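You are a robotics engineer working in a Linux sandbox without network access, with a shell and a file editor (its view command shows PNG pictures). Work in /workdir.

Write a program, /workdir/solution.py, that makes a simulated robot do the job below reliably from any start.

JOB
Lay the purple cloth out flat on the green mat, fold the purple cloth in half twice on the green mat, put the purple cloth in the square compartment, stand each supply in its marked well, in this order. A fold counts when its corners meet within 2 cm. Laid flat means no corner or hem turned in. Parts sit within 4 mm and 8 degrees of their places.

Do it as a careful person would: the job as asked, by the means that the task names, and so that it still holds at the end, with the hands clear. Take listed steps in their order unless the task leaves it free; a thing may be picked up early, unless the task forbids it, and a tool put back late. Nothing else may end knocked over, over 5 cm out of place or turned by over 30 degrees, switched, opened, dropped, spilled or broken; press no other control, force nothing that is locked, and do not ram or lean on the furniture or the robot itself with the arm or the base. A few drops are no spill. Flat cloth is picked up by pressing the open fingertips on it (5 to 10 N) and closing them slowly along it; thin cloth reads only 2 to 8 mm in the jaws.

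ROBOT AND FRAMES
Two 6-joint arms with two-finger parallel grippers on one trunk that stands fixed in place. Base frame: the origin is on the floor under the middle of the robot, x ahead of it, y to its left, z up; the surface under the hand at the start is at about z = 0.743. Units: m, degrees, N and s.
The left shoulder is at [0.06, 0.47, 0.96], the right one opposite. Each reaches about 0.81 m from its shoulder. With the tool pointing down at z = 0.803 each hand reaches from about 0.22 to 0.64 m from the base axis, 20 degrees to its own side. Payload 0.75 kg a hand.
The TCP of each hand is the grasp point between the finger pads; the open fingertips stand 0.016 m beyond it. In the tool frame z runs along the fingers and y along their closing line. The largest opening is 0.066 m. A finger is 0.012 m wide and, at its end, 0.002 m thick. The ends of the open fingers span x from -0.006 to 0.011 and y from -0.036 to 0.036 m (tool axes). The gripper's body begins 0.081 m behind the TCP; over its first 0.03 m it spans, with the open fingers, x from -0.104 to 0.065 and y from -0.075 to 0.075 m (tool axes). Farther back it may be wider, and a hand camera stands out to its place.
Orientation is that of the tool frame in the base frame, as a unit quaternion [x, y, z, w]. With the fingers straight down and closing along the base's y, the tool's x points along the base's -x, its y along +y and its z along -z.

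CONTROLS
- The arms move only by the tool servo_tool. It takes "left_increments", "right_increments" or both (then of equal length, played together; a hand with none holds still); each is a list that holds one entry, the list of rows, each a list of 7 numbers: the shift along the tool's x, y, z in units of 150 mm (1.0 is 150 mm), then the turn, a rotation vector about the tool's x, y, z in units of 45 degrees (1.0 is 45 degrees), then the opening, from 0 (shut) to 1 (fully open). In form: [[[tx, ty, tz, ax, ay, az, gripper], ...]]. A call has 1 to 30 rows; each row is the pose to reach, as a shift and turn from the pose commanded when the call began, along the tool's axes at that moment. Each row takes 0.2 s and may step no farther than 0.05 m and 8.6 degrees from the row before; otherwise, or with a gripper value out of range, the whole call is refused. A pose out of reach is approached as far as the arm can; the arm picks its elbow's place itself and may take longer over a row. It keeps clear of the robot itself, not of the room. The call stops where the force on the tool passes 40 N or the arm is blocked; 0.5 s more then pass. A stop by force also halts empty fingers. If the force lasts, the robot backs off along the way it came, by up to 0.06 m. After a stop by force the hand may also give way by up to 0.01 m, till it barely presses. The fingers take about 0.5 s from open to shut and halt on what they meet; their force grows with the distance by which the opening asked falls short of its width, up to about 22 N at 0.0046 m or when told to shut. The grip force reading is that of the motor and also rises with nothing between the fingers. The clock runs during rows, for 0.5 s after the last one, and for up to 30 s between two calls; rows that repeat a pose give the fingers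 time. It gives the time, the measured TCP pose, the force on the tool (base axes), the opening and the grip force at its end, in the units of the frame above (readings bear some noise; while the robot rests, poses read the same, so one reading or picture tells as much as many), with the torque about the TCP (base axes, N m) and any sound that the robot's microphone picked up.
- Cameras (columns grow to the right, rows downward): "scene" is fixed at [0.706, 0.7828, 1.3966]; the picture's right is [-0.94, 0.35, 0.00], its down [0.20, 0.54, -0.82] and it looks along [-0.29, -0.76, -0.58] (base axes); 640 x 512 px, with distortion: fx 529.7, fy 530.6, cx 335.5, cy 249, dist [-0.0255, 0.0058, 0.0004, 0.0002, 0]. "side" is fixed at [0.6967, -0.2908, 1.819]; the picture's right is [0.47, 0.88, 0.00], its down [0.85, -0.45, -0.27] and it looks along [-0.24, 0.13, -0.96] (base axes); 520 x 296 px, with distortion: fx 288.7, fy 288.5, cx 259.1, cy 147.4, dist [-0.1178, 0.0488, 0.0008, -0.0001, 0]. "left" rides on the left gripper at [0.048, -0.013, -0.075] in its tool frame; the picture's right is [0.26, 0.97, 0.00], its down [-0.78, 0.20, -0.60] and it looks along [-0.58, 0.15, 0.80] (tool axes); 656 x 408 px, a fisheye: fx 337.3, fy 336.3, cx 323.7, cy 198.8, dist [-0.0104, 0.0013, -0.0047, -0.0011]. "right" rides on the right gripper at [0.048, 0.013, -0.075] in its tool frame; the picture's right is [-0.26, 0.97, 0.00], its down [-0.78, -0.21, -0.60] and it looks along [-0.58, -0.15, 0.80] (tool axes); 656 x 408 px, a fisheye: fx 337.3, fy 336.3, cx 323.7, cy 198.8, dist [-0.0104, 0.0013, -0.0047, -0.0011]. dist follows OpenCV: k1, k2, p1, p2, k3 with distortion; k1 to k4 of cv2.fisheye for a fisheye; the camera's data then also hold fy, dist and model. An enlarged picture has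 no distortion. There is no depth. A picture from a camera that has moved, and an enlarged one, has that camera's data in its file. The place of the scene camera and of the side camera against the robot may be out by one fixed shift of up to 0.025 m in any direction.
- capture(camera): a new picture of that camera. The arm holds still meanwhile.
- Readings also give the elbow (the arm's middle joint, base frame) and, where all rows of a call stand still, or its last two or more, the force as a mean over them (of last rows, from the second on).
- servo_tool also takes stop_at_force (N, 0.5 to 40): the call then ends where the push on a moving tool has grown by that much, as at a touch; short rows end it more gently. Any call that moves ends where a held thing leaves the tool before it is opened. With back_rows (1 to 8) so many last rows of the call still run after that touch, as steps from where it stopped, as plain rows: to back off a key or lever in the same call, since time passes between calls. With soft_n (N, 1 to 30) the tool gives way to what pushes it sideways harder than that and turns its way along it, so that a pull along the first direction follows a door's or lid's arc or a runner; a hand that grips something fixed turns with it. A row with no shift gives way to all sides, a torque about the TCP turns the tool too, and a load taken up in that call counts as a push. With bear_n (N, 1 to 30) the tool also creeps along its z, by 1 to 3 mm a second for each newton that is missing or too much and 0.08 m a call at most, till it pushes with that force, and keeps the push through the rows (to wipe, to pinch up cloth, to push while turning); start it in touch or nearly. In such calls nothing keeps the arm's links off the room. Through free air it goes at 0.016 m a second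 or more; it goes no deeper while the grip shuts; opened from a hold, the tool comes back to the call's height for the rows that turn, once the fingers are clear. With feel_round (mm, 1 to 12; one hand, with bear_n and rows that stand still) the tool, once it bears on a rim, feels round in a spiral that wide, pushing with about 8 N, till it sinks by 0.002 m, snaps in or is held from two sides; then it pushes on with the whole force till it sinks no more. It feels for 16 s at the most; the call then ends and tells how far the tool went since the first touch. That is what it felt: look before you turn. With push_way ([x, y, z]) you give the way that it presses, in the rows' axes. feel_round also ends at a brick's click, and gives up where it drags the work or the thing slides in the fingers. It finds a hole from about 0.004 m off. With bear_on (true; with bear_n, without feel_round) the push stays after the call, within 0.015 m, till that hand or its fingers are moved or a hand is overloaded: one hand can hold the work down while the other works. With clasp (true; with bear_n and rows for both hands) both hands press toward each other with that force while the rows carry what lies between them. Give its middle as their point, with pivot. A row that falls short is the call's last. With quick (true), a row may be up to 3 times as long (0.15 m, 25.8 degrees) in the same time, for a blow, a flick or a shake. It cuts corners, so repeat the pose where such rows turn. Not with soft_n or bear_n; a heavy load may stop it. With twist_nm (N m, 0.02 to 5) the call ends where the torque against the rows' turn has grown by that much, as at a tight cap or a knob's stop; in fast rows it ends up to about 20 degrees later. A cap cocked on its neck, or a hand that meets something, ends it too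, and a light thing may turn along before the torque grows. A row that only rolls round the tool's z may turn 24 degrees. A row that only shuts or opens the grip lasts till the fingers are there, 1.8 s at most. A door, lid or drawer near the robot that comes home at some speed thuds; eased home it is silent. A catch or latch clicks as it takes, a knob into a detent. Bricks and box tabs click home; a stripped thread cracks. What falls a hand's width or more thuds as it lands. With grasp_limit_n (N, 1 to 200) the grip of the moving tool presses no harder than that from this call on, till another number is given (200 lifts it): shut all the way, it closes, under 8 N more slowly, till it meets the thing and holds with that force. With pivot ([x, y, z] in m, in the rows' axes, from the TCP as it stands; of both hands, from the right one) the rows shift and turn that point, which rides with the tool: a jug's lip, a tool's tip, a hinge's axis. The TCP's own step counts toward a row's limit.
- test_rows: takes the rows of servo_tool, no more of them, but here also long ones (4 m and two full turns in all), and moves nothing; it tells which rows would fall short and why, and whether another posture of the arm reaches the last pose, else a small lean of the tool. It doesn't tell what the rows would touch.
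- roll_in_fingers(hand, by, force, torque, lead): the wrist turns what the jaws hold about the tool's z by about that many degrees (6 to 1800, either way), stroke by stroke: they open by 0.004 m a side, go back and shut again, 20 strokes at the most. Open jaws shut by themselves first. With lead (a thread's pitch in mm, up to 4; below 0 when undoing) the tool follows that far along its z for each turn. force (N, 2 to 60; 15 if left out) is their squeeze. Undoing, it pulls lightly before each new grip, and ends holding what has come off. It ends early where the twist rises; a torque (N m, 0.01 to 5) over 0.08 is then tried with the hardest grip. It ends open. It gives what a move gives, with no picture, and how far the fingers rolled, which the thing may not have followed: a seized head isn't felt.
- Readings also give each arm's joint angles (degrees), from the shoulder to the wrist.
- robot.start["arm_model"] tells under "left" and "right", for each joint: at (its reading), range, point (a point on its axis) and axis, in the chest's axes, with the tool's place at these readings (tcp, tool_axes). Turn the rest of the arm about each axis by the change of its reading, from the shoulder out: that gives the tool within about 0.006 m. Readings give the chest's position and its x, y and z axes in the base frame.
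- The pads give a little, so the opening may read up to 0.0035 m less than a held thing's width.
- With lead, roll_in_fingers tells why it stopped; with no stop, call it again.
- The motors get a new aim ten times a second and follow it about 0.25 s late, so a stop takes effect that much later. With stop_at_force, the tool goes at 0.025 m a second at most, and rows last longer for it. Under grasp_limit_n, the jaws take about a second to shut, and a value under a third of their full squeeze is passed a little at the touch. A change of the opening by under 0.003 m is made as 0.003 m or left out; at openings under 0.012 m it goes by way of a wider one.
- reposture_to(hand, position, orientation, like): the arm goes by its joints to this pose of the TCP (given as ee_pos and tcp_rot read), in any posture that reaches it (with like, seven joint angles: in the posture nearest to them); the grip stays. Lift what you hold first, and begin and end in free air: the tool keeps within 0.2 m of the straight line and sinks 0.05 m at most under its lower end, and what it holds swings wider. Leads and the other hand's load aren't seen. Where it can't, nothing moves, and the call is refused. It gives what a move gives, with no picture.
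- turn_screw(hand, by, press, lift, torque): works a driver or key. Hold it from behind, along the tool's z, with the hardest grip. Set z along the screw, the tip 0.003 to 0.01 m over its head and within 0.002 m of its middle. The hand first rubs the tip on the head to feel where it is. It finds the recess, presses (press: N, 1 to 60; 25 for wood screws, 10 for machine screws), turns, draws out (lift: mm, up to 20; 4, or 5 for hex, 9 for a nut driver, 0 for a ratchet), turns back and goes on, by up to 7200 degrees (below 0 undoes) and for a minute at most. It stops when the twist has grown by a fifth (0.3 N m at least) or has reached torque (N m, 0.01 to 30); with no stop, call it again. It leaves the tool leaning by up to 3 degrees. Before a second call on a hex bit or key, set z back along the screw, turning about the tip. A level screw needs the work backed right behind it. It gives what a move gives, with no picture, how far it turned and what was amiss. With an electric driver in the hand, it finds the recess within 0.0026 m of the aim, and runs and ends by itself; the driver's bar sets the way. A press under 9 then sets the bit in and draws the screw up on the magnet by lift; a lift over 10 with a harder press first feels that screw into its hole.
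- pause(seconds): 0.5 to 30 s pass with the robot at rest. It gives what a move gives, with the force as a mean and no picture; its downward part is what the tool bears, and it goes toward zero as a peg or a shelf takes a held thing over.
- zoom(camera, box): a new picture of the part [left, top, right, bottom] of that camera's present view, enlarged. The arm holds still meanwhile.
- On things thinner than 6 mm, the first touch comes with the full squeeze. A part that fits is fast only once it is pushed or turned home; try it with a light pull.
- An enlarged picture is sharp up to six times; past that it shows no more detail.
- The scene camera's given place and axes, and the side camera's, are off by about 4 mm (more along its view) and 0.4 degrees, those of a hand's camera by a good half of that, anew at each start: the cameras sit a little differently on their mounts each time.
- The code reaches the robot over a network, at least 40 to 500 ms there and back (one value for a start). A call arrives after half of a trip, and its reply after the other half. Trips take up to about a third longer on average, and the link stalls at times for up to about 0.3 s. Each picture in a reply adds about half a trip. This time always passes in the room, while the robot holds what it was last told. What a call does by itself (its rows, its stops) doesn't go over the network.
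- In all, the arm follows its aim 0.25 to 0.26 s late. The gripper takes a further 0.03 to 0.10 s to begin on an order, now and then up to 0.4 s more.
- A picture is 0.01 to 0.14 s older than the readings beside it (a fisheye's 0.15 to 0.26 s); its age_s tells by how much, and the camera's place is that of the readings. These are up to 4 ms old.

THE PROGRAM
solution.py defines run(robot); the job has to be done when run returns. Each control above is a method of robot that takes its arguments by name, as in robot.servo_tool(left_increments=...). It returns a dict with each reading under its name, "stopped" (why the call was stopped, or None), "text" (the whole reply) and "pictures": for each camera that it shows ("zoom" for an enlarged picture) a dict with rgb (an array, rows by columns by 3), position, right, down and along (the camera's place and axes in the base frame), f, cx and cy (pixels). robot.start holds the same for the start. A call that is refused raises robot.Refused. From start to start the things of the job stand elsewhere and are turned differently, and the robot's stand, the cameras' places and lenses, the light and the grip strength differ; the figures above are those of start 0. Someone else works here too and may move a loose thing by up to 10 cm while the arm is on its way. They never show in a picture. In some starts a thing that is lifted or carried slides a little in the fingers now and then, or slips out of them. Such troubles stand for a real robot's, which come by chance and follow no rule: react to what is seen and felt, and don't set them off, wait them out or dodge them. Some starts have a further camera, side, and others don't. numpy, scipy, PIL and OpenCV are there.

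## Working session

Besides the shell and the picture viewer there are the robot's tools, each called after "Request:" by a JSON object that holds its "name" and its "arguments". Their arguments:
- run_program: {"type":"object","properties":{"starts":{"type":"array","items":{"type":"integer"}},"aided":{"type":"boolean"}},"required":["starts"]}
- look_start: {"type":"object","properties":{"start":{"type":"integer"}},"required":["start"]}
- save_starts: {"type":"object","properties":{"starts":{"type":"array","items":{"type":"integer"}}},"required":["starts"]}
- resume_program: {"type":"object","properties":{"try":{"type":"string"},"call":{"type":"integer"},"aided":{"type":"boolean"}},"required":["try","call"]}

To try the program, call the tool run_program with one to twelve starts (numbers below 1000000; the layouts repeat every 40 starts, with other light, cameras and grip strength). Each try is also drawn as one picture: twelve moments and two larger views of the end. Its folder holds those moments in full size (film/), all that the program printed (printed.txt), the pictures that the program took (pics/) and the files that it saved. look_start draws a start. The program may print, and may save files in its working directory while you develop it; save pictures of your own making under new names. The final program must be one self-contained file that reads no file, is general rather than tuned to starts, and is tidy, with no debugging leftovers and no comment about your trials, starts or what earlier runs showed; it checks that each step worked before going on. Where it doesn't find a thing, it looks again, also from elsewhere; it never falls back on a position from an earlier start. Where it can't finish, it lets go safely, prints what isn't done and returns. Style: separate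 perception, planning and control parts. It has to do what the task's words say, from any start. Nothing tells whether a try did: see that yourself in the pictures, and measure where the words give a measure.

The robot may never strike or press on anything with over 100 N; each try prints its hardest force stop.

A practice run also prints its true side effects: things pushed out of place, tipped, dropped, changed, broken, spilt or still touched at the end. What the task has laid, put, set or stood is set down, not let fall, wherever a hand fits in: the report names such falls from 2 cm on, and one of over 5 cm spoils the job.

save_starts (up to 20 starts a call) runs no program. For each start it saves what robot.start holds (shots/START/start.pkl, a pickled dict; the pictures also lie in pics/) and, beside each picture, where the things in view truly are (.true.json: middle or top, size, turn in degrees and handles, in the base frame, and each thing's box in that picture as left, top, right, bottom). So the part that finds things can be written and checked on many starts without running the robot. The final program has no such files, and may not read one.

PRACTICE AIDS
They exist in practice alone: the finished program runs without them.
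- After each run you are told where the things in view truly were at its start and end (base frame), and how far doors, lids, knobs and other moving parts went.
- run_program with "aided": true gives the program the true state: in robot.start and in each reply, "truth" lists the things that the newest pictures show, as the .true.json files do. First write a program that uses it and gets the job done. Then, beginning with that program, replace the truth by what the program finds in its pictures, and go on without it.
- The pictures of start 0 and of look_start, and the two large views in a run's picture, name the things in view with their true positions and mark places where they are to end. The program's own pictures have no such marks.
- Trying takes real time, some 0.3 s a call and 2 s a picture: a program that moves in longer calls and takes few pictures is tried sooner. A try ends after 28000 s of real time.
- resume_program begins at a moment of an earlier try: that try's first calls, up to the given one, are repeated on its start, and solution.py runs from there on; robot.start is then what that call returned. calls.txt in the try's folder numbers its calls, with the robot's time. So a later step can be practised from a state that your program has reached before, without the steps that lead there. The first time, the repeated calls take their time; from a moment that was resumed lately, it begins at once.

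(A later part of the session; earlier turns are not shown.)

```bash
cd /workdir; ls; ls dev dev/src runs; cat dev/build.sh; cat dev/harness.py; cat dev/e1.py
```

```text
dev
mont.py
pics
runs
shots
solution.py
start0
t0.py
dev:
a1.py
a2.py
a3.py
a4.py
a5.py
a6.py
base.py
build.sh
cal.pkl
dry.py
e1.py
e_cal.py
harness.py
lib.py
src
t1.py

dev/src:
10_geometry.py
20_view.py
40_arm.py
60_rig.py
70_calibrate.py

runs:
002_start1
003_start2
003_start4
003_start6
003_start8
005_start0
005_start1
005_start2
005_start3
005_start4
005_start5
005_start6
005_start7
#!/bin/bash
# build.sh [experiment.py] : development build with harness;  build.sh final : plain program
cd /workdir/dev
python3 - "$@" <<'P'
import sys,glob
s="\n\n\n".join(open(f).read().strip("\n") for f in sorted(glob.glob('src/*.py')))+"\n"
open('lib.py','w').write(s+"\ndef say(*a): print(*a)\ndef report(*a): pass\n")
if sys.argv[1:]==['final']:
    s="".join(l for l in s.splitlines(True) if not l.rstrip().endswith('#D'))
else:
    s+=open('harness.py').read()+"".join(open(f).read() for f in sys.argv[1:])
compile(s,'solution.py','exec'); open('../solution.py','w').write(s)
P


# ---------------- development harness (not part of the final program)
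import os, pickle, time, traceback
np.set_printoptions(suppress=True, precision=4, linewidth=200)
_T0 = time.time()
def say(*a):
    with open("log.txt", "a") as f: print("[#%d %.0fs r%.0f]" % (SPY.n, SPY.time, time.time() - _T0), *a, file=f)
class Spy:
    def __init__(self, robot):
        self.robot = robot; self.start = dict(robot.start); self.Refused = robot.Refused; self.n = 0; self.time = 0; self.truth = {}; self.entries = []; self.mat = None
        self.note("start", {}, robot.start)
    def note(self, name, kw, r):
        for t in r.get("truth", []): self.truth[t["name"]] = t
        self.time = r.get("time", self.time)
        self.entries.append((self.n, name, kw, {k: v for k, v in r.items() if k != "pictures"}))
    def __getattr__(self, name):
        def call(**kw):
            r = getattr(self.robot, name)(**kw); self.n += 1; self.note(name, kw, r)
            extra = [l for l in r["text"].split("\n") if l and not l.startswith(("time", "left_", "right_", "chest", "stops so", "taken")) and "joints allow" not in l and " times;" not in l]
            if extra: say("REPLY", name, extra)
            return r
        return call
_develop = Rig.develop
def _keep(self, camera, picture):
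    view = _develop(self, camera, picture)
    if not any(picture is p for p in self.robot.start["pictures"].values()):
        os.makedirs("v", exist_ok=True); view.tag = "%03d_%s" % (SPY.n, camera)
        pickle.dump(dict(picture=picture, pose=view.pose, gain=self.gain[camera], truth=dict(SPY.truth), frame=self.frame, mat=getattr(SPY, "mat", None), tips={h: self.tips(h) for h in HANDS}, gap={h: self.gap(h) for h in HANDS}), open("v/%s.pkl" % view.tag, "wb"))
    return view
Rig.develop = _keep
def start_number():
    return int(os.getcwd().rsplit("start", 1)[1].split("_")[0])
def checkpoint(rig, name, **extra):
    d = {k: v for k, v in rig.__dict__.items() if k not in ("robot", "arms", "state")}
    pickle.dump(dict(rig=d, arms={h: a.__dict__ for h, a in rig.arms.items()}, state={k: v for k, v in rig.state.items() if k != "pictures"}, start=SPY.start, n=SPY.n, mat=SPY.mat, truth=SPY.truth, extra=extra), open("ck_%s.pkl" % name, "wb"))
    say("CHECKPOINT", name)
def restore(path):
    c = pickle.load(open(path, "rb")); SPY.start = c["start"]; SPY.n = c["n"]; SPY.mat = c["mat"]; SPY.truth = {**c["truth"], **SPY.truth}
    rig = Rig(SPY); rig.__dict__.update(c["rig"]); rig.state = c["state"]
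    for h in HANDS: rig.arms[h].__dict__.update(c["arms"][h])
    return rig, c["mat"], c["extra"]
def true(points):
    return np.array(points) - np.array(SPY.truth["green mat"]["top"]) + SPY.mat
def true_corners():
    return true(SPY.truth["purple cloth"]["own_corners"])
def report(tag):
    if "purple cloth" in SPY.truth: say(tag, "open", SPY.truth["purple cloth"]["lies_open"], "corners(mm, mat)", ((true_corners() - SPY.mat) * 1000).round().astype(int).tolist())
_main = globals().get("run")
def run(robot):
    global SPY
    SPY = Spy(robot)
    try: (globals().get("experiment") or _main)(SPY)
    except Exception: say(traceback.format_exc()); print(traceback.format_exc().strip().split("\n")[-1][:200])
    finally: say("END"); pickle.dump(SPY.entries, open("log.pkl", "wb"))

def err(rig, goals):
    return {h: ((rig.place(h) - t[:3, 3]) * 1000).round(1).tolist() for h, t in goals.items()}
def pinch(rig, goals, opening=0.04, force=6):
    rig.go({h: [shifted(t, UP * 0.10), shifted(t, UP * 0.02)] for h, t in goals.items()}, opening=opening, rest=True)
    say("hover err", err(rig, {h: shifted(t, UP * 0.02) for h, t in goals.items()}), [rig.support(h) for h in goals])
    rig.follow({h: [shifted(t, UP * z) for z in (0.008, 0, -0.003)] for h, t in goals.items()})
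    for k in range(3):
        say("press", err(rig, goals), [rig.support(h) for h in goals])
        need = {h: -UP * min((force + 2 - rig.support(h)) / 1800 + max(rig.place(h)[2] - t[2, 3] - 0.003, 0), 0.008) for h, t in goals.items() if rig.support(h) < force}
        if not need: break
        rig.push(need)
    rig.grip(goals, np.linspace(opening, 0, 7)[1:])
    say("pinched", err(rig, goals), [(rig.support(h), rig.gap(h)) for h in goals])
def over(rig, h, p, z, yaw=None):
    return rig.arms[h].reaching(at_height(p, MAT_Z + z), yaw)
def shots(rig, mat, top=0.05):
    for c in rig.fixed: rig.look_at(c, np.vstack([at_height(box_corners(mat, MAT_HALF + 0.03), MAT_Z), at_height(box_corners(mat, 0.12), MAT_Z + top)]))
def inward(k):
    return unit((true(SPY.truth["purple cloth"]["centre"]) - true_corners()[k]) * [1, 1, 0])
def experiment(robot):
    rig = Rig(robot); park(rig); mat = SPY.mat = locate_mat(rig); calibrate_arms(rig, mat)
    n = start_number(); L, R = HANDS
    c = true(SPY.truth["purple cloth"]["centre"])
    rig.go({L: [over(rig, L, rig.place(L), 0.15), over(rig, L, c - [0.06, 0, 0], 0.15)], R: [over(rig, R, rig.place(R), 0.15), parking_pose(rig, R)]}, opening=0.066); rig.look(L)
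    rig.go({L: [over(rig, L, c, 0.09), over(rig, L, c, 0.015)]}, opening=0.05); rig.grip([L], 0.0); say("heap", rig.gap(L))
    a, b = mat + [-0.06, -0.06, 0], mat + [0.03, 0.15, 0]
    rig.go({L: [over(rig, L, c, 0.30), over(rig, L, a, 0.28), over(rig, L, a, 0.18), over(rig, L, b, 0.03)]}); rig.grip([L], 0.05)
    park(rig, [L]); shots(rig, mat); report("fan")
    k = int(length(true_corners() - b).argmax()); p = true_corners()[k] + 0.025 * inward(k)
    arm = rig.arms[R]; yaw = bearing(inward(k)) + (90 if n % 2 else 0); yaw = arm.azimuth(p) + wrap(yaw - arm.azimuth(p), 180)
    pinch(rig, {R: arm.reaching(at_height(p, MAT_Z), yaw, level_jaws=True)}, 0.04 if n % 2 else 0.035); rig.look(R); report("pinch1")
    a, b = mat + [-0.12, 0.13, 0], mat + [0.17, -0.21, 0]
    rig.go({R: [over(rig, R, p, 0.08, yaw), over(rig, R, mat + [-0.05, 0, 0], 0.30), over(rig, R, mat + [-0.08, 0.03, 0], 0.49)]}); rig.pause(1.0); shots(rig, mat, 0.5); report("hang"); say(rig.gap(R), rig.place(R) - mat)
    S = length(true_corners()[k] - true_corners()[(k + 2) % 4]) / 2 ** 0.5; say("S", S)
    rig.go({R: [over(rig, R, a, 0.41), over(rig, R, a + (b - a) * 0.85, 0.04), over(rig, R, b, 0.02)]}); shots(rig, mat); report("kite")
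    cs = true_corners(); axis = unit(cs[k] - cs[(k + 2) % 4])[:2]
    j = max(((k + 1) % 4, (k + 3) % 4), key=lambda j: abs((cs[j] - cs[k])[:2] @ across(axis)))
    p = cs[j] + 0.02 * inward(j); arm = rig.arms[L]; yaw = bearing(inward(j)) + (90 if n % 2 else 0); yaw = arm.azimuth(p) + wrap(yaw - arm.azimuth(p), 180)
    t = arm.reaching(at_height(p, MAT_Z), yaw, level_jaws=True)
    if arm.slack(t) < -0.001: t = arm.reaching(at_height(p, MAT_Z))
    rig.go({L: [over(rig, L, p - 0.06 * heading(arm.azimuth(p)), 0.14)]}, opening=0.066); rig.look(L)
    pinch(rig, {L: t}); rig.look(L); report("pinch2")
    w = S / 2 - 0.022
    def both(x, z): return {h: over(rig, h, mat + [x, w * SIDE[h], 0], z) for h in HANDS}
    def go(*legs, **kw): rig.go({h: [l[h] for l in legs] for h in HANDS}, **kw)
    go({h: shifted(rig.tips(h), UP * 0.08) for h in HANDS}, both(0.05, S + 0.04), both(0.13, S + 0.03)); rig.pause(0.6); shots(rig, mat, 0.35); report("sheet")
    go(both(0.13, S - 0.04), both(-0.11, 0.04), both(-S / 2 + 0.02, 0.006), rest=True); say(err(rig, both(-S / 2 + 0.02, 0.006)))
    rig.grip(HANDS, 0.04); park(rig); shots(rig, mat); report("flat")
    checkpoint(rig, "flat")
    for dx in (-0.085, 0.085):
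        for dy in (-0.085, 0.085): rig.look_at("side", at_height(box_corners(mat + [dx, dy, 0], 0.095), MAT_Z))
```

```bash
cd /workdir/dev; cat src/10_geometry.py src/20_view.py
```

```text
import itertools
import math

import cv2
import numpy as np
from scipy import ndimage
from scipy.spatial.transform import Rotation

# ======================================================================================
# Geometry
# ======================================================================================

HANDS = ("left", "right")
SIDE = {"left": 1.0, "right": -1.0}
UP = np.array([0.0, 0.0, 1.0])

MAT_Z = 0.743
TABLE_Z = MAT_Z - 0.003
MAT_HALF = np.array([0.20, 0.22])
MAT_CELL = 0.02


class Setback(Exception):
    """A step cannot be completed."""


def unit(v):
    v = np.asarray(v, float)
    return v / (np.linalg.norm(v, axis=-1, keepdims=True) + 1e-12)


def length(v):
    return np.linalg.norm(v, axis=-1)


def at_height(xy, z):
    xy = np.asarray(xy, float)[..., :2]
    return np.concatenate([xy, np.full(xy.shape[:-1] + (1,), z)], -1)


def heading(degrees):
    a = np.radians(degrees)
    return np.stack([np.cos(a), np.sin(a), np.zeros_like(a)], -1)


def bearing(v):
    return math.degrees(math.atan2(v[1], v[0]))


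def wrap(degrees, period=360.0):
    return (degrees + period / 2) % period - period / 2


def across(v):
    """Plane vectors turned a quarter turn anticlockwise."""
    return np.stack([-v[..., 1], v[..., 0]], -1)


def turn(vector):
    return Rotation.from_rotvec(vector).as_matrix()


def turn_vector(matrix):
    return Rotation.from_matrix(matrix).as_rotvec()


def pose(position, axes=None):
    t = np.eye(4)
    t[:3, 3] = position
    if axes is not None:
        t[:3, :3] = axes
    return t


def carry(t, points):
    return np.asarray(points) @ t[:3, :3].T + t[:3, 3]


def shifted(t, shift):
    return pose(t[:3, 3] + shift, t[:3, :3])


def nudge(twist, pivot):
    """The motion that turns by twist[3:] about the pivot and shifts by twist[:3]."""
    r = turn(twist[3:])
    return pose(pivot + twist[:3] - r @ pivot, r)


def twist_between(start, end):
    return np.concatenate([end[:3, 3] - start[:3, 3], turn_vector(end[:3, :3] @ start[:3, :3].T)])


def tool_axes(yaw=0.0, tilt=0.0, toward=None):
    """Fingers down, the camera facing `yaw`, the tips then swung by `tilt` toward a bearing."""
    down = turn(UP * math.radians(yaw)) @ np.diag([-1.0, 1.0, -1.0])
    way = heading(yaw if toward is None else toward)
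    return turn(np.cross(way, UP) * math.radians(tilt)) @ down


def yaw_and_lean(axes):
    """Inverse of tool_axes: the yaw, and the tilt as a level vector in degrees."""
    fingers = axes[:, 2]
    tilt = math.atan2(length(fingers[:2]), -fingers[2])
    way = unit(at_height(fingers, 0.0))
    down = turn(-np.cross(way, UP) * tilt) @ axes
    return bearing(-down[:, 0]), way * math.degrees(tilt)


def box_corners(centre, half):
    return np.asarray(centre)[:2] + np.array([[-1, -1], [1, -1], [1, 1], [-1, 1]]) * half


def robust_fit(residuals, prior, scales, start=None):
    """Gauss-Newton with Cauchy weights and a zero-mean prior (an information matrix).

    Returns the estimate, the information that the data gave, and the residuals.
    """
    x = np.zeros(len(prior)) if start is None else np.array(start, float)
    information = np.zeros_like(prior)
    for scale in scales:
        r = residuals(x)
        slope = np.stack([(residuals(x + e * 1e-6) - r) / 1e-6 for e in np.eye(len(x))], 1)
        step = np.zeros_like(x)
        for _ in range(6):
            weighted = slope.T / (1 + ((r + slope @ step) / scale) ** 2)
            information = weighted @ slope
            step = -np.linalg.solve(information + prior, weighted @ r + prior @ x)
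        x = x + step
    return x, information, residuals(x)


def twist_prior(shift, degrees):
    return np.diag(np.repeat([shift, math.radians(degrees)], 3) ** -2.0)
# ======================================================================================
# Perception: pictures
# ======================================================================================

MAT_COLOUR = np.array([69.0, 110.0, 88.0])


def blur(image, sigma):
    return cv2.GaussianBlur(np.asarray(image, np.float32), (0, 0), sigma)


def disc(radius):
    size = 2 * max(int(round(radius)), 1) + 1
    return cv2.getStructuringElement(cv2.MORPH_ELLIPSE, (size, size))


def morph(mask, operation, radius):
    return cv2.morphologyEx(mask.astype(np.uint8), operation, disc(radius)) > 0


def outlines(mask):
    found = cv2.findContours(mask.astype(np.uint8), cv2.RETR_EXTERNAL, cv2.CHAIN_APPROX_NONE)[0]
    return [c[:, 0].astype(float) for c in sorted(found, key=cv2.contourArea, reverse=True)]


def sample(image, pixels, outside=None):
    """Bilinear values of a one-channel image; beyond its border `outside`, or the nearest value."""
    return ndimage.map_coordinates(np.asarray(image, np.float32), [pixels[..., 1], pixels[..., 0]], order=1,
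                                   mode="nearest" if outside is None else "constant", cval=outside or 0.0)


def snap(image, pixels, normals, reach):
    """Slide pixels along their normals to where the image rises most; also gives that rise per pixel."""
    steps = np.arange(-reach - 1, reach + 1.01, 0.25)
    profile = sample(image, pixels[:, None] + steps[None, :, None] * normals[:, None])
    rise = 4 * ndimage.gaussian_filter1d(profile, 3, axis=1, order=1, mode="nearest")
    best = rise[:, 4:-4].argmax(1) + 4
    before, peak, after = (rise[np.arange(len(best)), best + k] for k in (-1, 0, 1))
    fine = np.clip((after - before) / np.maximum(4 * peak - 2 * before - 2 * after, 1e-9), -1, 1)
    return pixels + normals * (steps[best] + 0.25 * fine)[:, None], peak


class View:
    """A picture with its lens and the camera's pose in the table frame, as given and as corrected."""

    def __init__(self, picture, frame):
        self.rgb = np.asarray(picture["rgb"], np.float32)
        self.size = np.array(self.rgb.shape[1::-1])
        u, _, vt = np.linalg.svd(np.column_stack([picture["right"], picture["down"], picture["along"]]))
        self.nominal = frame @ pose(picture["position"], u @ vt)
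        self.pose = self.nominal
        self.focal = np.array([picture["f"], picture.get("fy", picture["f"])], float)
        self.centre = np.array([picture["cx"], picture["cy"]], float)
        self.fisheye = picture.get("model") == "fisheye"
        self.dist = np.asarray(picture.get("dist", np.zeros(5)), float)

    @property
    def eye(self):
        return self.pose[:3, 3]

    def project(self, points):
        c = (np.asarray(points, float) - self.eye) @ self.pose[:3, :3]
        if self.fisheye:
            r = length(c[..., :2]) + 1e-12
            angle = np.arctan2(r, c[..., 2])
            bend = np.polyval([*self.dist[::-1], 1.0], np.minimum(angle, 1.35) ** 2)
            xy = c[..., :2] * (angle * bend / r)[..., None]
        else:
            x, y = (c[..., k] / np.maximum(c[..., 2], 1e-3) for k in (0, 1))
            k1, k2, p1, p2, k3 = self.dist
            s = np.minimum(x * x + y * y, 2.0)
            bend = np.polyval([k3, k2, k1, 1.0], s)
            xy = np.stack([x * bend + 2 * p1 * x * y + p2 * (s + 2 * x * x),
                           y * bend + 2 * p2 * x * y + p1 * (s + 2 * y * y)], -1)
        return xy * self.focal + self.centre

    def rays(self, pixels):
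        pixels = np.asarray(pixels, float)
        if pixels.size == 0:
            return np.zeros((0, 3))
        lens = np.diag([*self.focal, 1.0])
        lens[:2, 2] = self.centre
        straighten = cv2.fisheye.undistortPoints if self.fisheye else cv2.undistortPoints
        xy = straighten(pixels.reshape(-1, 1, 2).copy(), lens, self.dist).reshape(pixels.shape)
        return unit(at_height(xy, 1.0)) @ self.pose[:3, :3].T

    def on_plane(self, pixels, z):
        return meet_plane(self.eye, self.rays(pixels), z)

    def shows(self, pixels, margin=2):
        return np.all((pixels >= margin) & (pixels <= self.size - 1 - margin), -1)

    def pixel_size(self, point):
        return length(np.asarray(point) - self.eye) / self.focal[0]

    def from_above(self, image, points, outside=0):
        """The image's values at a grid of points in the room."""
        pixels = self.project(points).astype(np.float32)
        return cv2.remap(np.asarray(image, np.float32), pixels[..., 0], pixels[..., 1], cv2.INTER_LINEAR,
                         borderValue=outside)

    def tints(self, sigma=0.8):
        """Log ratios of red and of blue to green, and the brightest channel."""
        smooth = blur(self.rgb, sigma) + 3
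        return np.log(smooth[..., 0] / smooth[..., 1]), np.log(smooth[..., 2] / smooth[..., 1]), smooth.max(-1)


def meet_plane(eye, rays, z):
    return eye + rays * ((z - eye[2]) / np.minimum(rays[..., 2], -0.02))[..., None]


class Grid:
    """A level raster over the table; its columns run along x and its rows along y."""

    def __init__(self, centre, half, step):
        self.low = np.asarray(centre, float)[:2] - half
        self.step = step
        count = np.broadcast_to(np.round(2 * np.asarray(half) / step).astype(int) + 1, 2)
        self.xy = self.place(np.stack(np.meshgrid(np.arange(count[0]), np.arange(count[1])), -1))

    def place(self, cells):
        return self.low + np.asarray(cells) * self.step

    def cell(self, xy):
        return (np.asarray(xy)[..., :2] - self.low) / self.step


# ======================================================================================
# Perception: the mat and the fingers as calibration targets
# ======================================================================================

# The fingertips' middle in the tool frame, and the edges of a finger that its camera sees in outline.
TIP = np.array([0.0033, 0.0, 0.017])
FINGER_EDGES = np.array([[[0.0110, 0.0098, 0.0017], [0.0087, 0.0034, 0.0143]],
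                         [[0.0068, 0.0000, 0.0170], [-0.0002, 0.0000, 0.0170]],
                         [[-0.0024, 0.0002, 0.0148], [-0.0060, 0.0012, 0.0043]]])


def mat_mask(view):
    red, blue, bright = view.tints()
    green = (red < -0.2) & (blue < -0.08) & (blue > red - 0.12)
    if green.any():
        green &= bright > 0.4 * np.percentile(bright[green], 70)
    return morph(morph(green, cv2.MORPH_OPEN, 1), cv2.MORPH_CLOSE, 2)


def colour_gain(view):
    """Channel gains that give the mat its usual colour, or None without enough mat in view."""
    inner = morph(mat_mask(view), cv2.MORPH_ERODE, 3)
    return (MAT_COLOUR / np.median(view.rgb[inner], 0)).astype(np.float32) if inner.sum() > 1000 else None


def find_mat(view):
    """The mat's middle and yaw as this camera has them, or None."""
    grid = Grid([0.5, 0.0], np.array([0.45, 0.6]), 0.002)
    seen = view.from_above(mat_mask(view), at_height(grid.xy, MAT_Z)) > 0.5
    for outline in outlines(morph(seen, cv2.MORPH_OPEN, 3))[:1]:
        centre, size, yaw = cv2.minAreaRect(outline.astype(np.float32))
        if np.abs(np.sort(size) * grid.step - 2 * MAT_HALF).max() < 0.04:
            return at_height(grid.place(centre), MAT_Z), wrap(yaw, 90.0)
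    return None


def mat_border(view, mask):
    """Pixels where the mat ends and the table begins."""
    pixels = np.vstack([np.zeros((0, 2))] + [c[::2] for c in outlines(mask) if len(c) > 40])
    down, right = np.gradient(blur(mask, 2))
    out = -unit(np.stack([sample(right, pixels), sample(down, pixels)], -1))
    red, blue, _ = view.tints()
    level = blur(view.rgb[..., 0], 0.6)
    beyond = pixels + 5 * out
    wood = ((sample(level, beyond) > 1.4 * sample(level, pixels - 4 * out))
            & (sample(red, beyond) > 0.03) & (sample(blue, beyond) < -0.18))
    return snap(level, pixels[wood], out[wood], 3)[0]


def mat_lines(view, mask):
    """Pixels on the crests of the mat's grid lines."""
    level = np.log(view.rgb.sum(-1) + 10)
    dx, dy, xx, yy, xy = (ndimage.gaussian_filter(level, 1.2, order=o, truncate=6)
                          for o in ((0, 1), (1, 0), (0, 2), (2, 0), (1, 1)))
    bend = (xx + yy) / 2 - np.hypot((xx - yy) / 2, xy)
    angle = 0.5 * np.arctan2(-2 * xy, yy - xx)
    normal = np.stack([np.cos(angle), np.sin(angle)], -1)
    offset = -(dx * normal[..., 0] + dy * normal[..., 1]) / np.minimum(bend, -1e-9)
    crest = morph(mask, cv2.MORPH_ERODE, 6) & (np.abs(offset) < 0.55)
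    if crest.any():
        crest &= bend < min(-0.008, 0.5 * np.percentile(bend[crest], 5))
    pixels = np.argwhere(crest)[:, ::-1] + normal[crest] * offset[crest][:, None]
    return pixels[::len(pixels) // 1000 + 1]


def sight_on_mat(view, mat, pivot, prior, use_grid=True):
    """The twist about `pivot` that makes the camera agree with the mat, and its information; or None."""
    mask = mat_mask(view)

    def hits(rays, twist):
        move = nudge(twist, pivot)
        return (meet_plane(carry(move, view.eye), rays @ move[:3, :3].T, MAT_Z) - mat)[:, :2]

    def usable(pixels, coarsest):
        rays = view.rays(pixels)
        grain = (view.eye[2] - MAT_Z) / np.minimum(rays[:, 2], -0.02) ** 2 / view.focal[0]
        return rays[grain < coarsest], grain[grain < coarsest]

    border, border_grain = usable(mat_border(view, mask), 0.005)
    lines, line_grain = usable(mat_lines(view, mask), 0.0016)
    if len(border) < 40:
        return None

    def off_border(twist):
        return (np.abs(hits(border, twist)) - MAT_HALF).max(1) / border_grain

    def off_lines(twist):
        d = wrap(hits(lines, twist), MAT_CELL)
        return np.where(np.abs(d[:, 0]) < np.abs(d[:, 1]), d[:, 0], d[:, 1]) / line_grain

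    def off_both(twist):
        return np.concatenate([0.5 * off_border(twist), off_lines(twist)])

    twist, information, _ = robust_fit(lambda t: 0.3 * off_border(t), prior, (12, 6, 3, 1, 0.5, 0.3))
    if use_grid and len(lines) > 150:
        fine, fine_information, _ = robust_fit(off_both, prior, (4, 2, 1, 0.7, 0.7), twist)
        if np.median(np.abs(off_lines(fine))) < 0.7 and np.percentile(np.abs(off_border(fine)), 85) < 2.5:
            return fine, fine_information
    return (twist, information * 0.1) if np.median(np.abs(off_border(twist))) < 1.0 else None


def camera_seat(shots):
    """How far a hand's camera sits off its nominal place, from (view, tool pose, opening) shots."""
    along = np.linspace(0, 1, 8)[:, None]
    points = np.vstack([a + (b - a) * along for a, b in FINGER_EDGES])
    ways = np.repeat(unit(FINGER_EDGES[:, 1] - FINGER_EDGES[:, 0]), len(along), 0)
    seat = np.zeros(3)
    for reach in (20, 10, 5, 3):
        marks = []
        for (view, tool, opening), side in itertools.product(shots, (-1, 1)):
            mirror = np.array([1, side, 1])
            edge = (points + [0, opening / 2, 0]) * mirror
            pixels = view.project(carry(tool, edge - seat))
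            normals = side * across(unit(view.project(carry(tool, edge - seat + 0.001 * ways * mirror)) - pixels))
            found, rise = snap(np.minimum(view.rgb[..., 1], 130), pixels, normals, reach)
            good = rise > 6
            marks.append((view, tool, edge[good], found[good], normals[good]))

        def misfit(shift):
            return np.concatenate([((v.project(carry(t, e - shift)) - q) * n).sum(1) for v, t, e, q, n in marks])

        seat = robust_fit(misfit, np.eye(3) / 0.003 ** 2, (reach / 3, reach / 6), seat)[0]
    return seat
```

```bash
cd /workdir/dev; cat src/40_arm.py src/60_rig.py src/70_calibrate.py
```

```text
# ======================================================================================
# Planning: the arms' kinematics and reach
# ======================================================================================

FULL_OPENING = 0.066


class Arm:
    """One arm's geometry, and a learnt model of how its true pose differs from its readings."""

    def __init__(self, model, chest):
        points = carry(chest, np.array(model["point"]))
        self.shoulder = points[1]
        self.upper = length(points[3] - points[1])
        self.fore = length(points[5] - points[3])
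        self.hand = length(carry(chest, np.array(model["tcp"])) - points[5])
        self.reach = self.upper + self.fore - 0.018
        self.tip = pose(TIP)
        self.information = np.eye(18)
        self.error = np.zeros(18)

    def jacobian(self, tool):
        """The tool's twist per radian of each joint, in the elbow-up posture."""
        wrist = tool[:3, 3] - self.hand * tool[:3, 2]
        out = wrist - self.shoulder
        span = min(length(out), self.upper + self.fore - 0.004)
        hinge = unit(np.cross(UP, out))
        rise = math.acos((span ** 2 + self.upper ** 2 - self.fore ** 2) / (2 * span * self.upper))
        elbow = self.shoulder + turn(-hinge * rise) @ unit(out) * self.upper
        forearm = unit(wrist - elbow)
        axes = np.array([UP, hinge, hinge, forearm, unit(np.cross(forearm, tool[:3, 2])), tool[:3, 2]])
        pivots = np.array([self.shoulder, self.shoulder, elbow, wrist, wrist, wrist])
        return np.vstack([np.cross(axes, tool[:3, 3] - pivots).T, axes.T])

    def error_basis(self, tool):
        """Twists from one standard deviation of each joint offset, tool offset and base offset."""
        zero, one, axes = np.zeros((3, 3)), np.eye(3), tool[:3, :3]
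        lever = np.cross(one, tool[:3, 3] - self.shoulder).T
        return np.hstack([self.jacobian(tool) * [0.01, 0.01, 0.015, 0.04, 0.03, 0.04],
                          np.vstack([axes, zero]) * 0.005, np.vstack([zero, axes]) * 0.01,
                          np.vstack([one, zero]) * 0.02, np.vstack([lever, one]) * 0.015])

    def correction(self, reading):
        return nudge(self.error_basis(reading) @ self.error, reading[:3, 3])

    def certainty(self, reading):
        basis = self.error_basis(reading)
        spread = basis @ np.linalg.solve(self.information, basis.T)
        return np.linalg.inv(spread + np.linalg.inv(twist_prior(0.001, 0.2)))

    def learn(self, reading, twist, information):
        """Take in a sighting that found the corrected pose still off by `twist`."""
        basis = self.error_basis(reading)
        total = twist_between(reading, nudge(twist, reading[:3, 3]) @ self.correction(reading) @ reading)
        noise = np.linalg.inv(information + twist_prior(0.1, 20)) + np.linalg.inv(twist_prior(0.00025, 0.06))
        weighted = basis.T @ np.linalg.inv(noise)
        self.information += weighted @ basis
        self.error += np.linalg.solve(self.information, weighted @ (total - basis @ self.error))

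    def tips_at(self, reading):
        return self.correction(reading) @ reading @ self.tip

    def reading_for(self, tips):
        tool = tips @ np.linalg.inv(self.tip)
        reading = tool
        for _ in range(3):
            reading = np.linalg.inv(self.correction(reading)) @ tool
        return reading

    def azimuth(self, point):
        return bearing(np.asarray(point)[:2] - self.shoulder[:2])

    def slack(self, tips):
        """How much farther the wrist could be from the shoulder at this fingertip pose."""
        return self.reach - length(tips[:3, 3] - (self.hand + TIP[2]) * tips[:3, 2] - self.shoulder)

    def reaching(self, point, yaw=None, least_tilt=0.0, level_jaws=False):
        """A fingertip pose at the point, tilted outward no more than the reach demands."""
        outward = self.azimuth(point)
        yaw = outward if yaw is None else yaw
        toward = outward + wrap(yaw - outward, 180.0) if level_jaws else outward
        tilts = np.radians(np.arange(least_tilt, 66.0, 0.5))[:, None]
        wrists = point - (self.hand + TIP[2]) * (np.sin(tilts) * heading(toward) - np.cos(tilts) * UP)
        excess = np.maximum(length(wrists - self.shoulder) - self.reach, 0.0)
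        return pose(point, tool_axes(yaw, math.degrees(tilts[excess.argmin(), 0]), toward))

    def sweep(self, start, end, count):
        """Poses on the straight way between two, within reach and with the wrist rolling within its range."""
        ends = []
        for t in (start, end):
            yaw, lean = yaw_and_lean(t[:3, :3])
            outward = self.azimuth(t[:3, 3])
            ends.append(np.array([*t[:3, 3], outward + wrap(yaw - outward), *lean[:2]]))
        way = [pose(v[:3], tool_axes(v[3], length(v[4:]), bearing(v[4:]))) for v in np.linspace(*ends, count + 1)[1:]]
        return [shifted(t, min(self.slack(t) + 0.006, 0.0) * heading(self.azimuth(t[:3, 3]))) for t in way]
# ======================================================================================
# Control: motion and cameras
# ======================================================================================

ROW_SHIFT = 0.049
ROW_TURN = math.radians(8.4)
JOINT_FRICTION = np.radians([0.15, 0.9, 0.5, 0.25, 0.3, 0.3])


class Rig:
    """Moves the fingertips to true poses in the table frame and takes corrected pictures.

    The table frame is the base frame, turned about the mat's middle to lie square with the mat.
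    """

    def __init__(self, robot):
        self.robot = robot
        self.state = robot.start
        self.fixed = [c for c in ("scene", "side") if c in robot.start["pictures"]]
        self.gain = {}
        self.camera_fix = {c: np.eye(4) for c in self.fixed}
        self.opening = {h: float(np.clip(self.state[h + "_opening"], 0, FULL_OPENING)) for h in HANDS}
        self.droop = {h: np.zeros(6) for h in HANDS}
        self.set_frame(np.eye(4))
        self.command = {h: self.base_reading(h) for h in HANDS}

    def set_frame(self, frame):
        self.frame = frame
        start = self.robot.start
        chest = frame @ pose(start["chest position"], np.array(start["chest axes"]).T)
        self.arms = {h: Arm(start["arm_model"][h], chest) for h in HANDS}

    # ---- readings

    def base_reading(self, hand):
        return pose(self.state[hand + "_ee_pos"], Rotation.from_quat(self.state[hand + "_tcp_rot"]).as_matrix())

    def reading(self, hand):
        return self.frame @ self.base_reading(hand)

    def tips(self, hand):
        return self.arms[hand].tips_at(self.reading(hand))

    def place(self, hand):
        return self.tips(hand)[:3, 3]

    def gap(self, hand):
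        return self.state[hand + "_opening"]

    def support(self, hand):
        """The upward force on the tool."""
        return self.state.get(hand + "_mean force", self.state[hand + "_force"])[2]

    # ---- motion

    def pause(self, seconds=0.5):
        self.state = self.robot.pause(seconds=seconds)

    def commands_for(self, hand, path, rest):
        """Base-frame commands that lead the joints by their friction and droop along a fingertip path."""
        arm, before, commands = self.arms[hand], self.reading(hand), []
        for tips in path:
            aim = arm.reading_for(tips)
            jacobian = arm.jacobian(aim)
            travel = np.linalg.lstsq(jacobian, twist_between(before, aim), rcond=0.01)[0]
            lead = JOINT_FRICTION * np.tanh(travel / JOINT_FRICTION * 2)
            commands.append(nudge(jacobian @ (lead + self.droop[hand]), aim[:3, 3]) @ aim)
            before = aim
        if rest:
            commands += [commands[-1], nudge(arm.jacobian(before) @ self.droop[hand], before[:3, 3]) @ before]
        return [np.linalg.inv(self.frame) @ c for c in commands]

    def send(self, commands, openings, **options):
        """Play base-frame commands, split so that every row and call is within the limits."""
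        hands = list(commands)
        stretch = 3 if options.get("quick") else 1
        rows, before = [], self.command
        for k in range(len(commands[hands[0]])):
            moves = {h: twist_between(before[h], commands[h][k]) for h in hands}
            parts = int(max(max(length(m[:3]) / ROW_SHIFT, length(m[3:]) / ROW_TURN)
                            for m in moves.values()) / stretch) + 1
            rows += [{h: (nudge(moves[h] * part / parts, before[h][:3, 3]) @ before[h],
                          openings[h][min(k, len(openings[h]) - 1)]) for h in hands}
                     for part in range(1, parts + 1)]
            before = {h: commands[h][k] for h in hands}
        for first in range(0, len(rows), 30):
            increments = {}
            for h in hands:
                origin, listed = np.linalg.inv(self.command[h]), []
                for row in rows[first:first + 30]:
                    self.command[h], self.opening[h] = row[h]
                    step = origin @ self.command[h]
                    listed.append([*(step[:3, 3] / 0.15), *(np.degrees(turn_vector(step[:3, :3])) / 45),
                                   np.clip(self.opening[h] / FULL_OPENING, 0, 1)])
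                increments[h + "_increments"] = [np.array(listed).tolist()]
            self.state = self.robot.servo_tool(**increments, **options)
            if self.state["stopped"]:
                self.command.update({h: self.base_reading(h) for h in hands})
                return False
        return True

    def follow(self, paths, opening=None, rest=False, **options):
        """Play fingertip paths of equal length, one pose a row; False if the robot stopped short.

        `opening` is a width, or one width a row. With `rest` the arms end without drift.
        """
        commands = {h: self.commands_for(h, path, rest) for h, path in paths.items()}
        openings = {h: np.atleast_1d(self.opening[h] if opening is None else opening) for h in paths}
        return self.send(commands, openings, **options)

    def route(self, stops, pace=0.045):
        """Paths through each hand's list of poses, the hands passing their n-th poses together."""
        paths = {h: [self.tips(h)] for h in stops}
        for leg in zip(*stops.values()):
            moves = [twist_between(paths[h][-1], t) for h, t in zip(stops, leg)]
            count = int(max(max(length(m[:3]) / pace, length(m[3:]) / (0.92 * ROW_TURN)) for m in moves)) + 1
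            for h, t in zip(stops, leg):
                paths[h] += self.arms[h].sweep(paths[h][-1], t, count)
        return {h: path[1:] for h, path in paths.items()}

    def go(self, stops, opening=None, pace=0.045, rest=False, **options):
        """Move through free air; coming to rest also teaches how far the joints droop."""
        done = self.follow(self.route(stops, pace), opening, rest, **options)
        if done and rest:
            for h, poses in stops.items():
                self.droop[h] += 0.7 * np.clip(self.joint_error(h, poses[-1]), -0.04, 0.04)
        return done

    def joint_error(self, hand, tips):
        aim = self.arms[hand].reading_for(tips)
        return np.linalg.lstsq(self.arms[hand].jacobian(aim), twist_between(self.reading(hand), aim), rcond=0.01)[0]

    def settle(self, goals, tolerance, tries=3):
        """Correct the hands' poses until their fingertips are within the tolerance."""
        for _ in range(tries):
            if all(length(self.place(h) - t[:3, 3]) < tolerance for h, t in goals.items()):
                break
            self.go({h: [t] for h, t in goals.items()}, rest=True)

    def push(self, shifts, opening=None, rows=1, **options):
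        """Shift the present commands, as for pressing or gripping where the arms stand."""
        commands = {h: [shifted(self.command[h], self.frame[:3, :3].T @ s)] * rows for h, s in shifts.items()}
        openings = {h: np.atleast_1d(self.opening[h] if opening is None else opening) for h in shifts}
        return self.send(commands, openings, **options)

    def grip(self, hands, opening, **options):
        return self.push({h: np.zeros(3) for h in hands}, opening, np.size(opening), **options)

    # ---- pictures

    def develop(self, camera, picture):
        view = View(picture, self.frame)
        fix = self.camera_fix[camera] if camera in self.fixed else self.arms[camera].correction(self.reading(camera))
        view.pose = fix @ view.nominal
        if self.gain.get(camera) is None:
            self.gain[camera] = colour_gain(view)
        if self.gain[camera] is not None:
            view.rgb = view.rgb * self.gain[camera]
        return view

    def first_view(self, camera):
        return self.develop(camera, self.robot.start["pictures"][camera])

    def look(self, camera):
        return self.develop(camera, self.robot.capture(camera=camera)["pictures"][camera])

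    def look_at(self, camera, points):
        """A fixed camera's picture, enlarged to the part that holds the points."""
        whole = self.first_view(camera)
        pixels = whole.project(points)
        low = np.clip(pixels.min(0), 0, whole.size - 40)
        high = np.clip(pixels.max(0), low + 40, whole.size)
        box = [int(v) for v in (*low, *high)]
        return self.develop(camera, self.robot.zoom(camera=camera, box=box)["pictures"]["zoom"])
# ======================================================================================
# Control: calibration on the mat
# ======================================================================================

# Fingertip poses for sighting the mat: ahead of its middle, outward, up, yaw toward the inside, tilt.
SIGHTING_POSES = ((-0.10, 0.17, 0.20, 25, 0), (-0.10, 0.15, 0.09, 10, 0), (0.06, 0.17, 0.09, 85, 0),
                  (0.02, 0.13, 0.06, 50, 30), (-0.09, 0.17, 0.07, 75, 10))


def parking_pose(rig, hand):
    arm = rig.arms[hand]
    return pose(at_height(arm.shoulder + 0.30 * heading(8 * SIDE[hand]), MAT_Z + 0.26), tool_axes())


def park(rig, hands=HANDS):
    """Raise the hands and swing them out of the fixed cameras' view of the mat."""
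    stops = {}
    for h in hands:
        raised = at_height(rig.place(h), max(rig.place(h)[2], MAT_Z + 0.13))
        stops[h] = [pose(raised, rig.tips(h)[:3, :3]), parking_pose(rig, h)]
    rig.go(stops)


def locate_mat(rig):
    """Fix the table frame on the mat and correct the fixed cameras; gives the mat's middle."""
    for camera in rig.fixed * 2:
        found = find_mat(rig.look(camera))
        if found:
            break
    else:
        raise Setback("the green mat was not found")
    mat, yaw = found
    rig.set_frame(nudge(np.array([0, 0, 0, 0, 0, -math.radians(yaw)]), mat))
    for camera in rig.fixed:
        view = rig.look_at(camera, at_height(box_corners(mat, MAT_HALF + 0.03), MAT_Z))
        sighting = sight_on_mat(view, mat, view.eye, twist_prior(0.03, 1.0))
        if sighting:
            rig.camera_fix[camera] = nudge(sighting[0], view.eye)
    return mat


def refine_arm(arm, view, reading, mat, use_grid=True):
    """Let the mat in a hand's picture refine that arm's model; False if the mat was not made out."""
    view.pose = arm.correction(reading) @ view.nominal
    sighting = sight_on_mat(view, mat, reading[:3, 3], arm.certainty(reading), use_grid)
    if sighting:
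        arm.learn(reading, *sighting)
        view.pose = arm.correction(reading) @ view.nominal
    return bool(sighting)


def calibrate_arms(rig, mat):
    """Sight the mat's border from several postures, then its grid, then the hand's own fingers."""
    shots = {h: [] for h in HANDS}
    for count, (ahead, outward, up, yaw, tilt) in enumerate(SIGHTING_POSES * 2):
        if count >= len(SIGHTING_POSES) and min(map(len, shots.values())) >= 4:
            break
        rig.go({h: [rig.arms[h].reaching(mat + [ahead, outward * SIDE[h], up], -yaw * SIDE[h], tilt)] for h in HANDS},
               opening=(0.06, 0.04)[count % 2], rest=True)
        for h in HANDS:
            view = rig.look(h)
            if refine_arm(rig.arms[h], view, rig.reading(h), mat, use_grid=False):
                shots[h].append((view, rig.reading(h), rig.gap(h)))
    for h, arm in rig.arms.items():
        if sum(refine_arm(arm, view, reading, mat) for view, reading, _ in shots[h]) < 2:
            raise Setback(f"the {h} hand's camera could not make out the mat")
        for view, reading, _ in shots[h]:  #D
            view.pose = arm.correction(reading) @ view.nominal  #D
            q = sight_on_mat(view, mat, reading[:3, 3], arm.certainty(reading))  #D
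            if q is None or length(q[0][:3]) > 0.0006: say("CAL", h, q and q[0] * [1000, 1000, 1000, 57, 57, 57])  #D
        for view, _, _ in shots[h]:
            view.pose = view.nominal
        arm.tip = pose(TIP - camera_seat(shots[h]))
        say("seat", h, (TIP - arm.tip[:3, 3]) * 1000, "droop", np.degrees(rig.droop[h]).round(2))  #D
```

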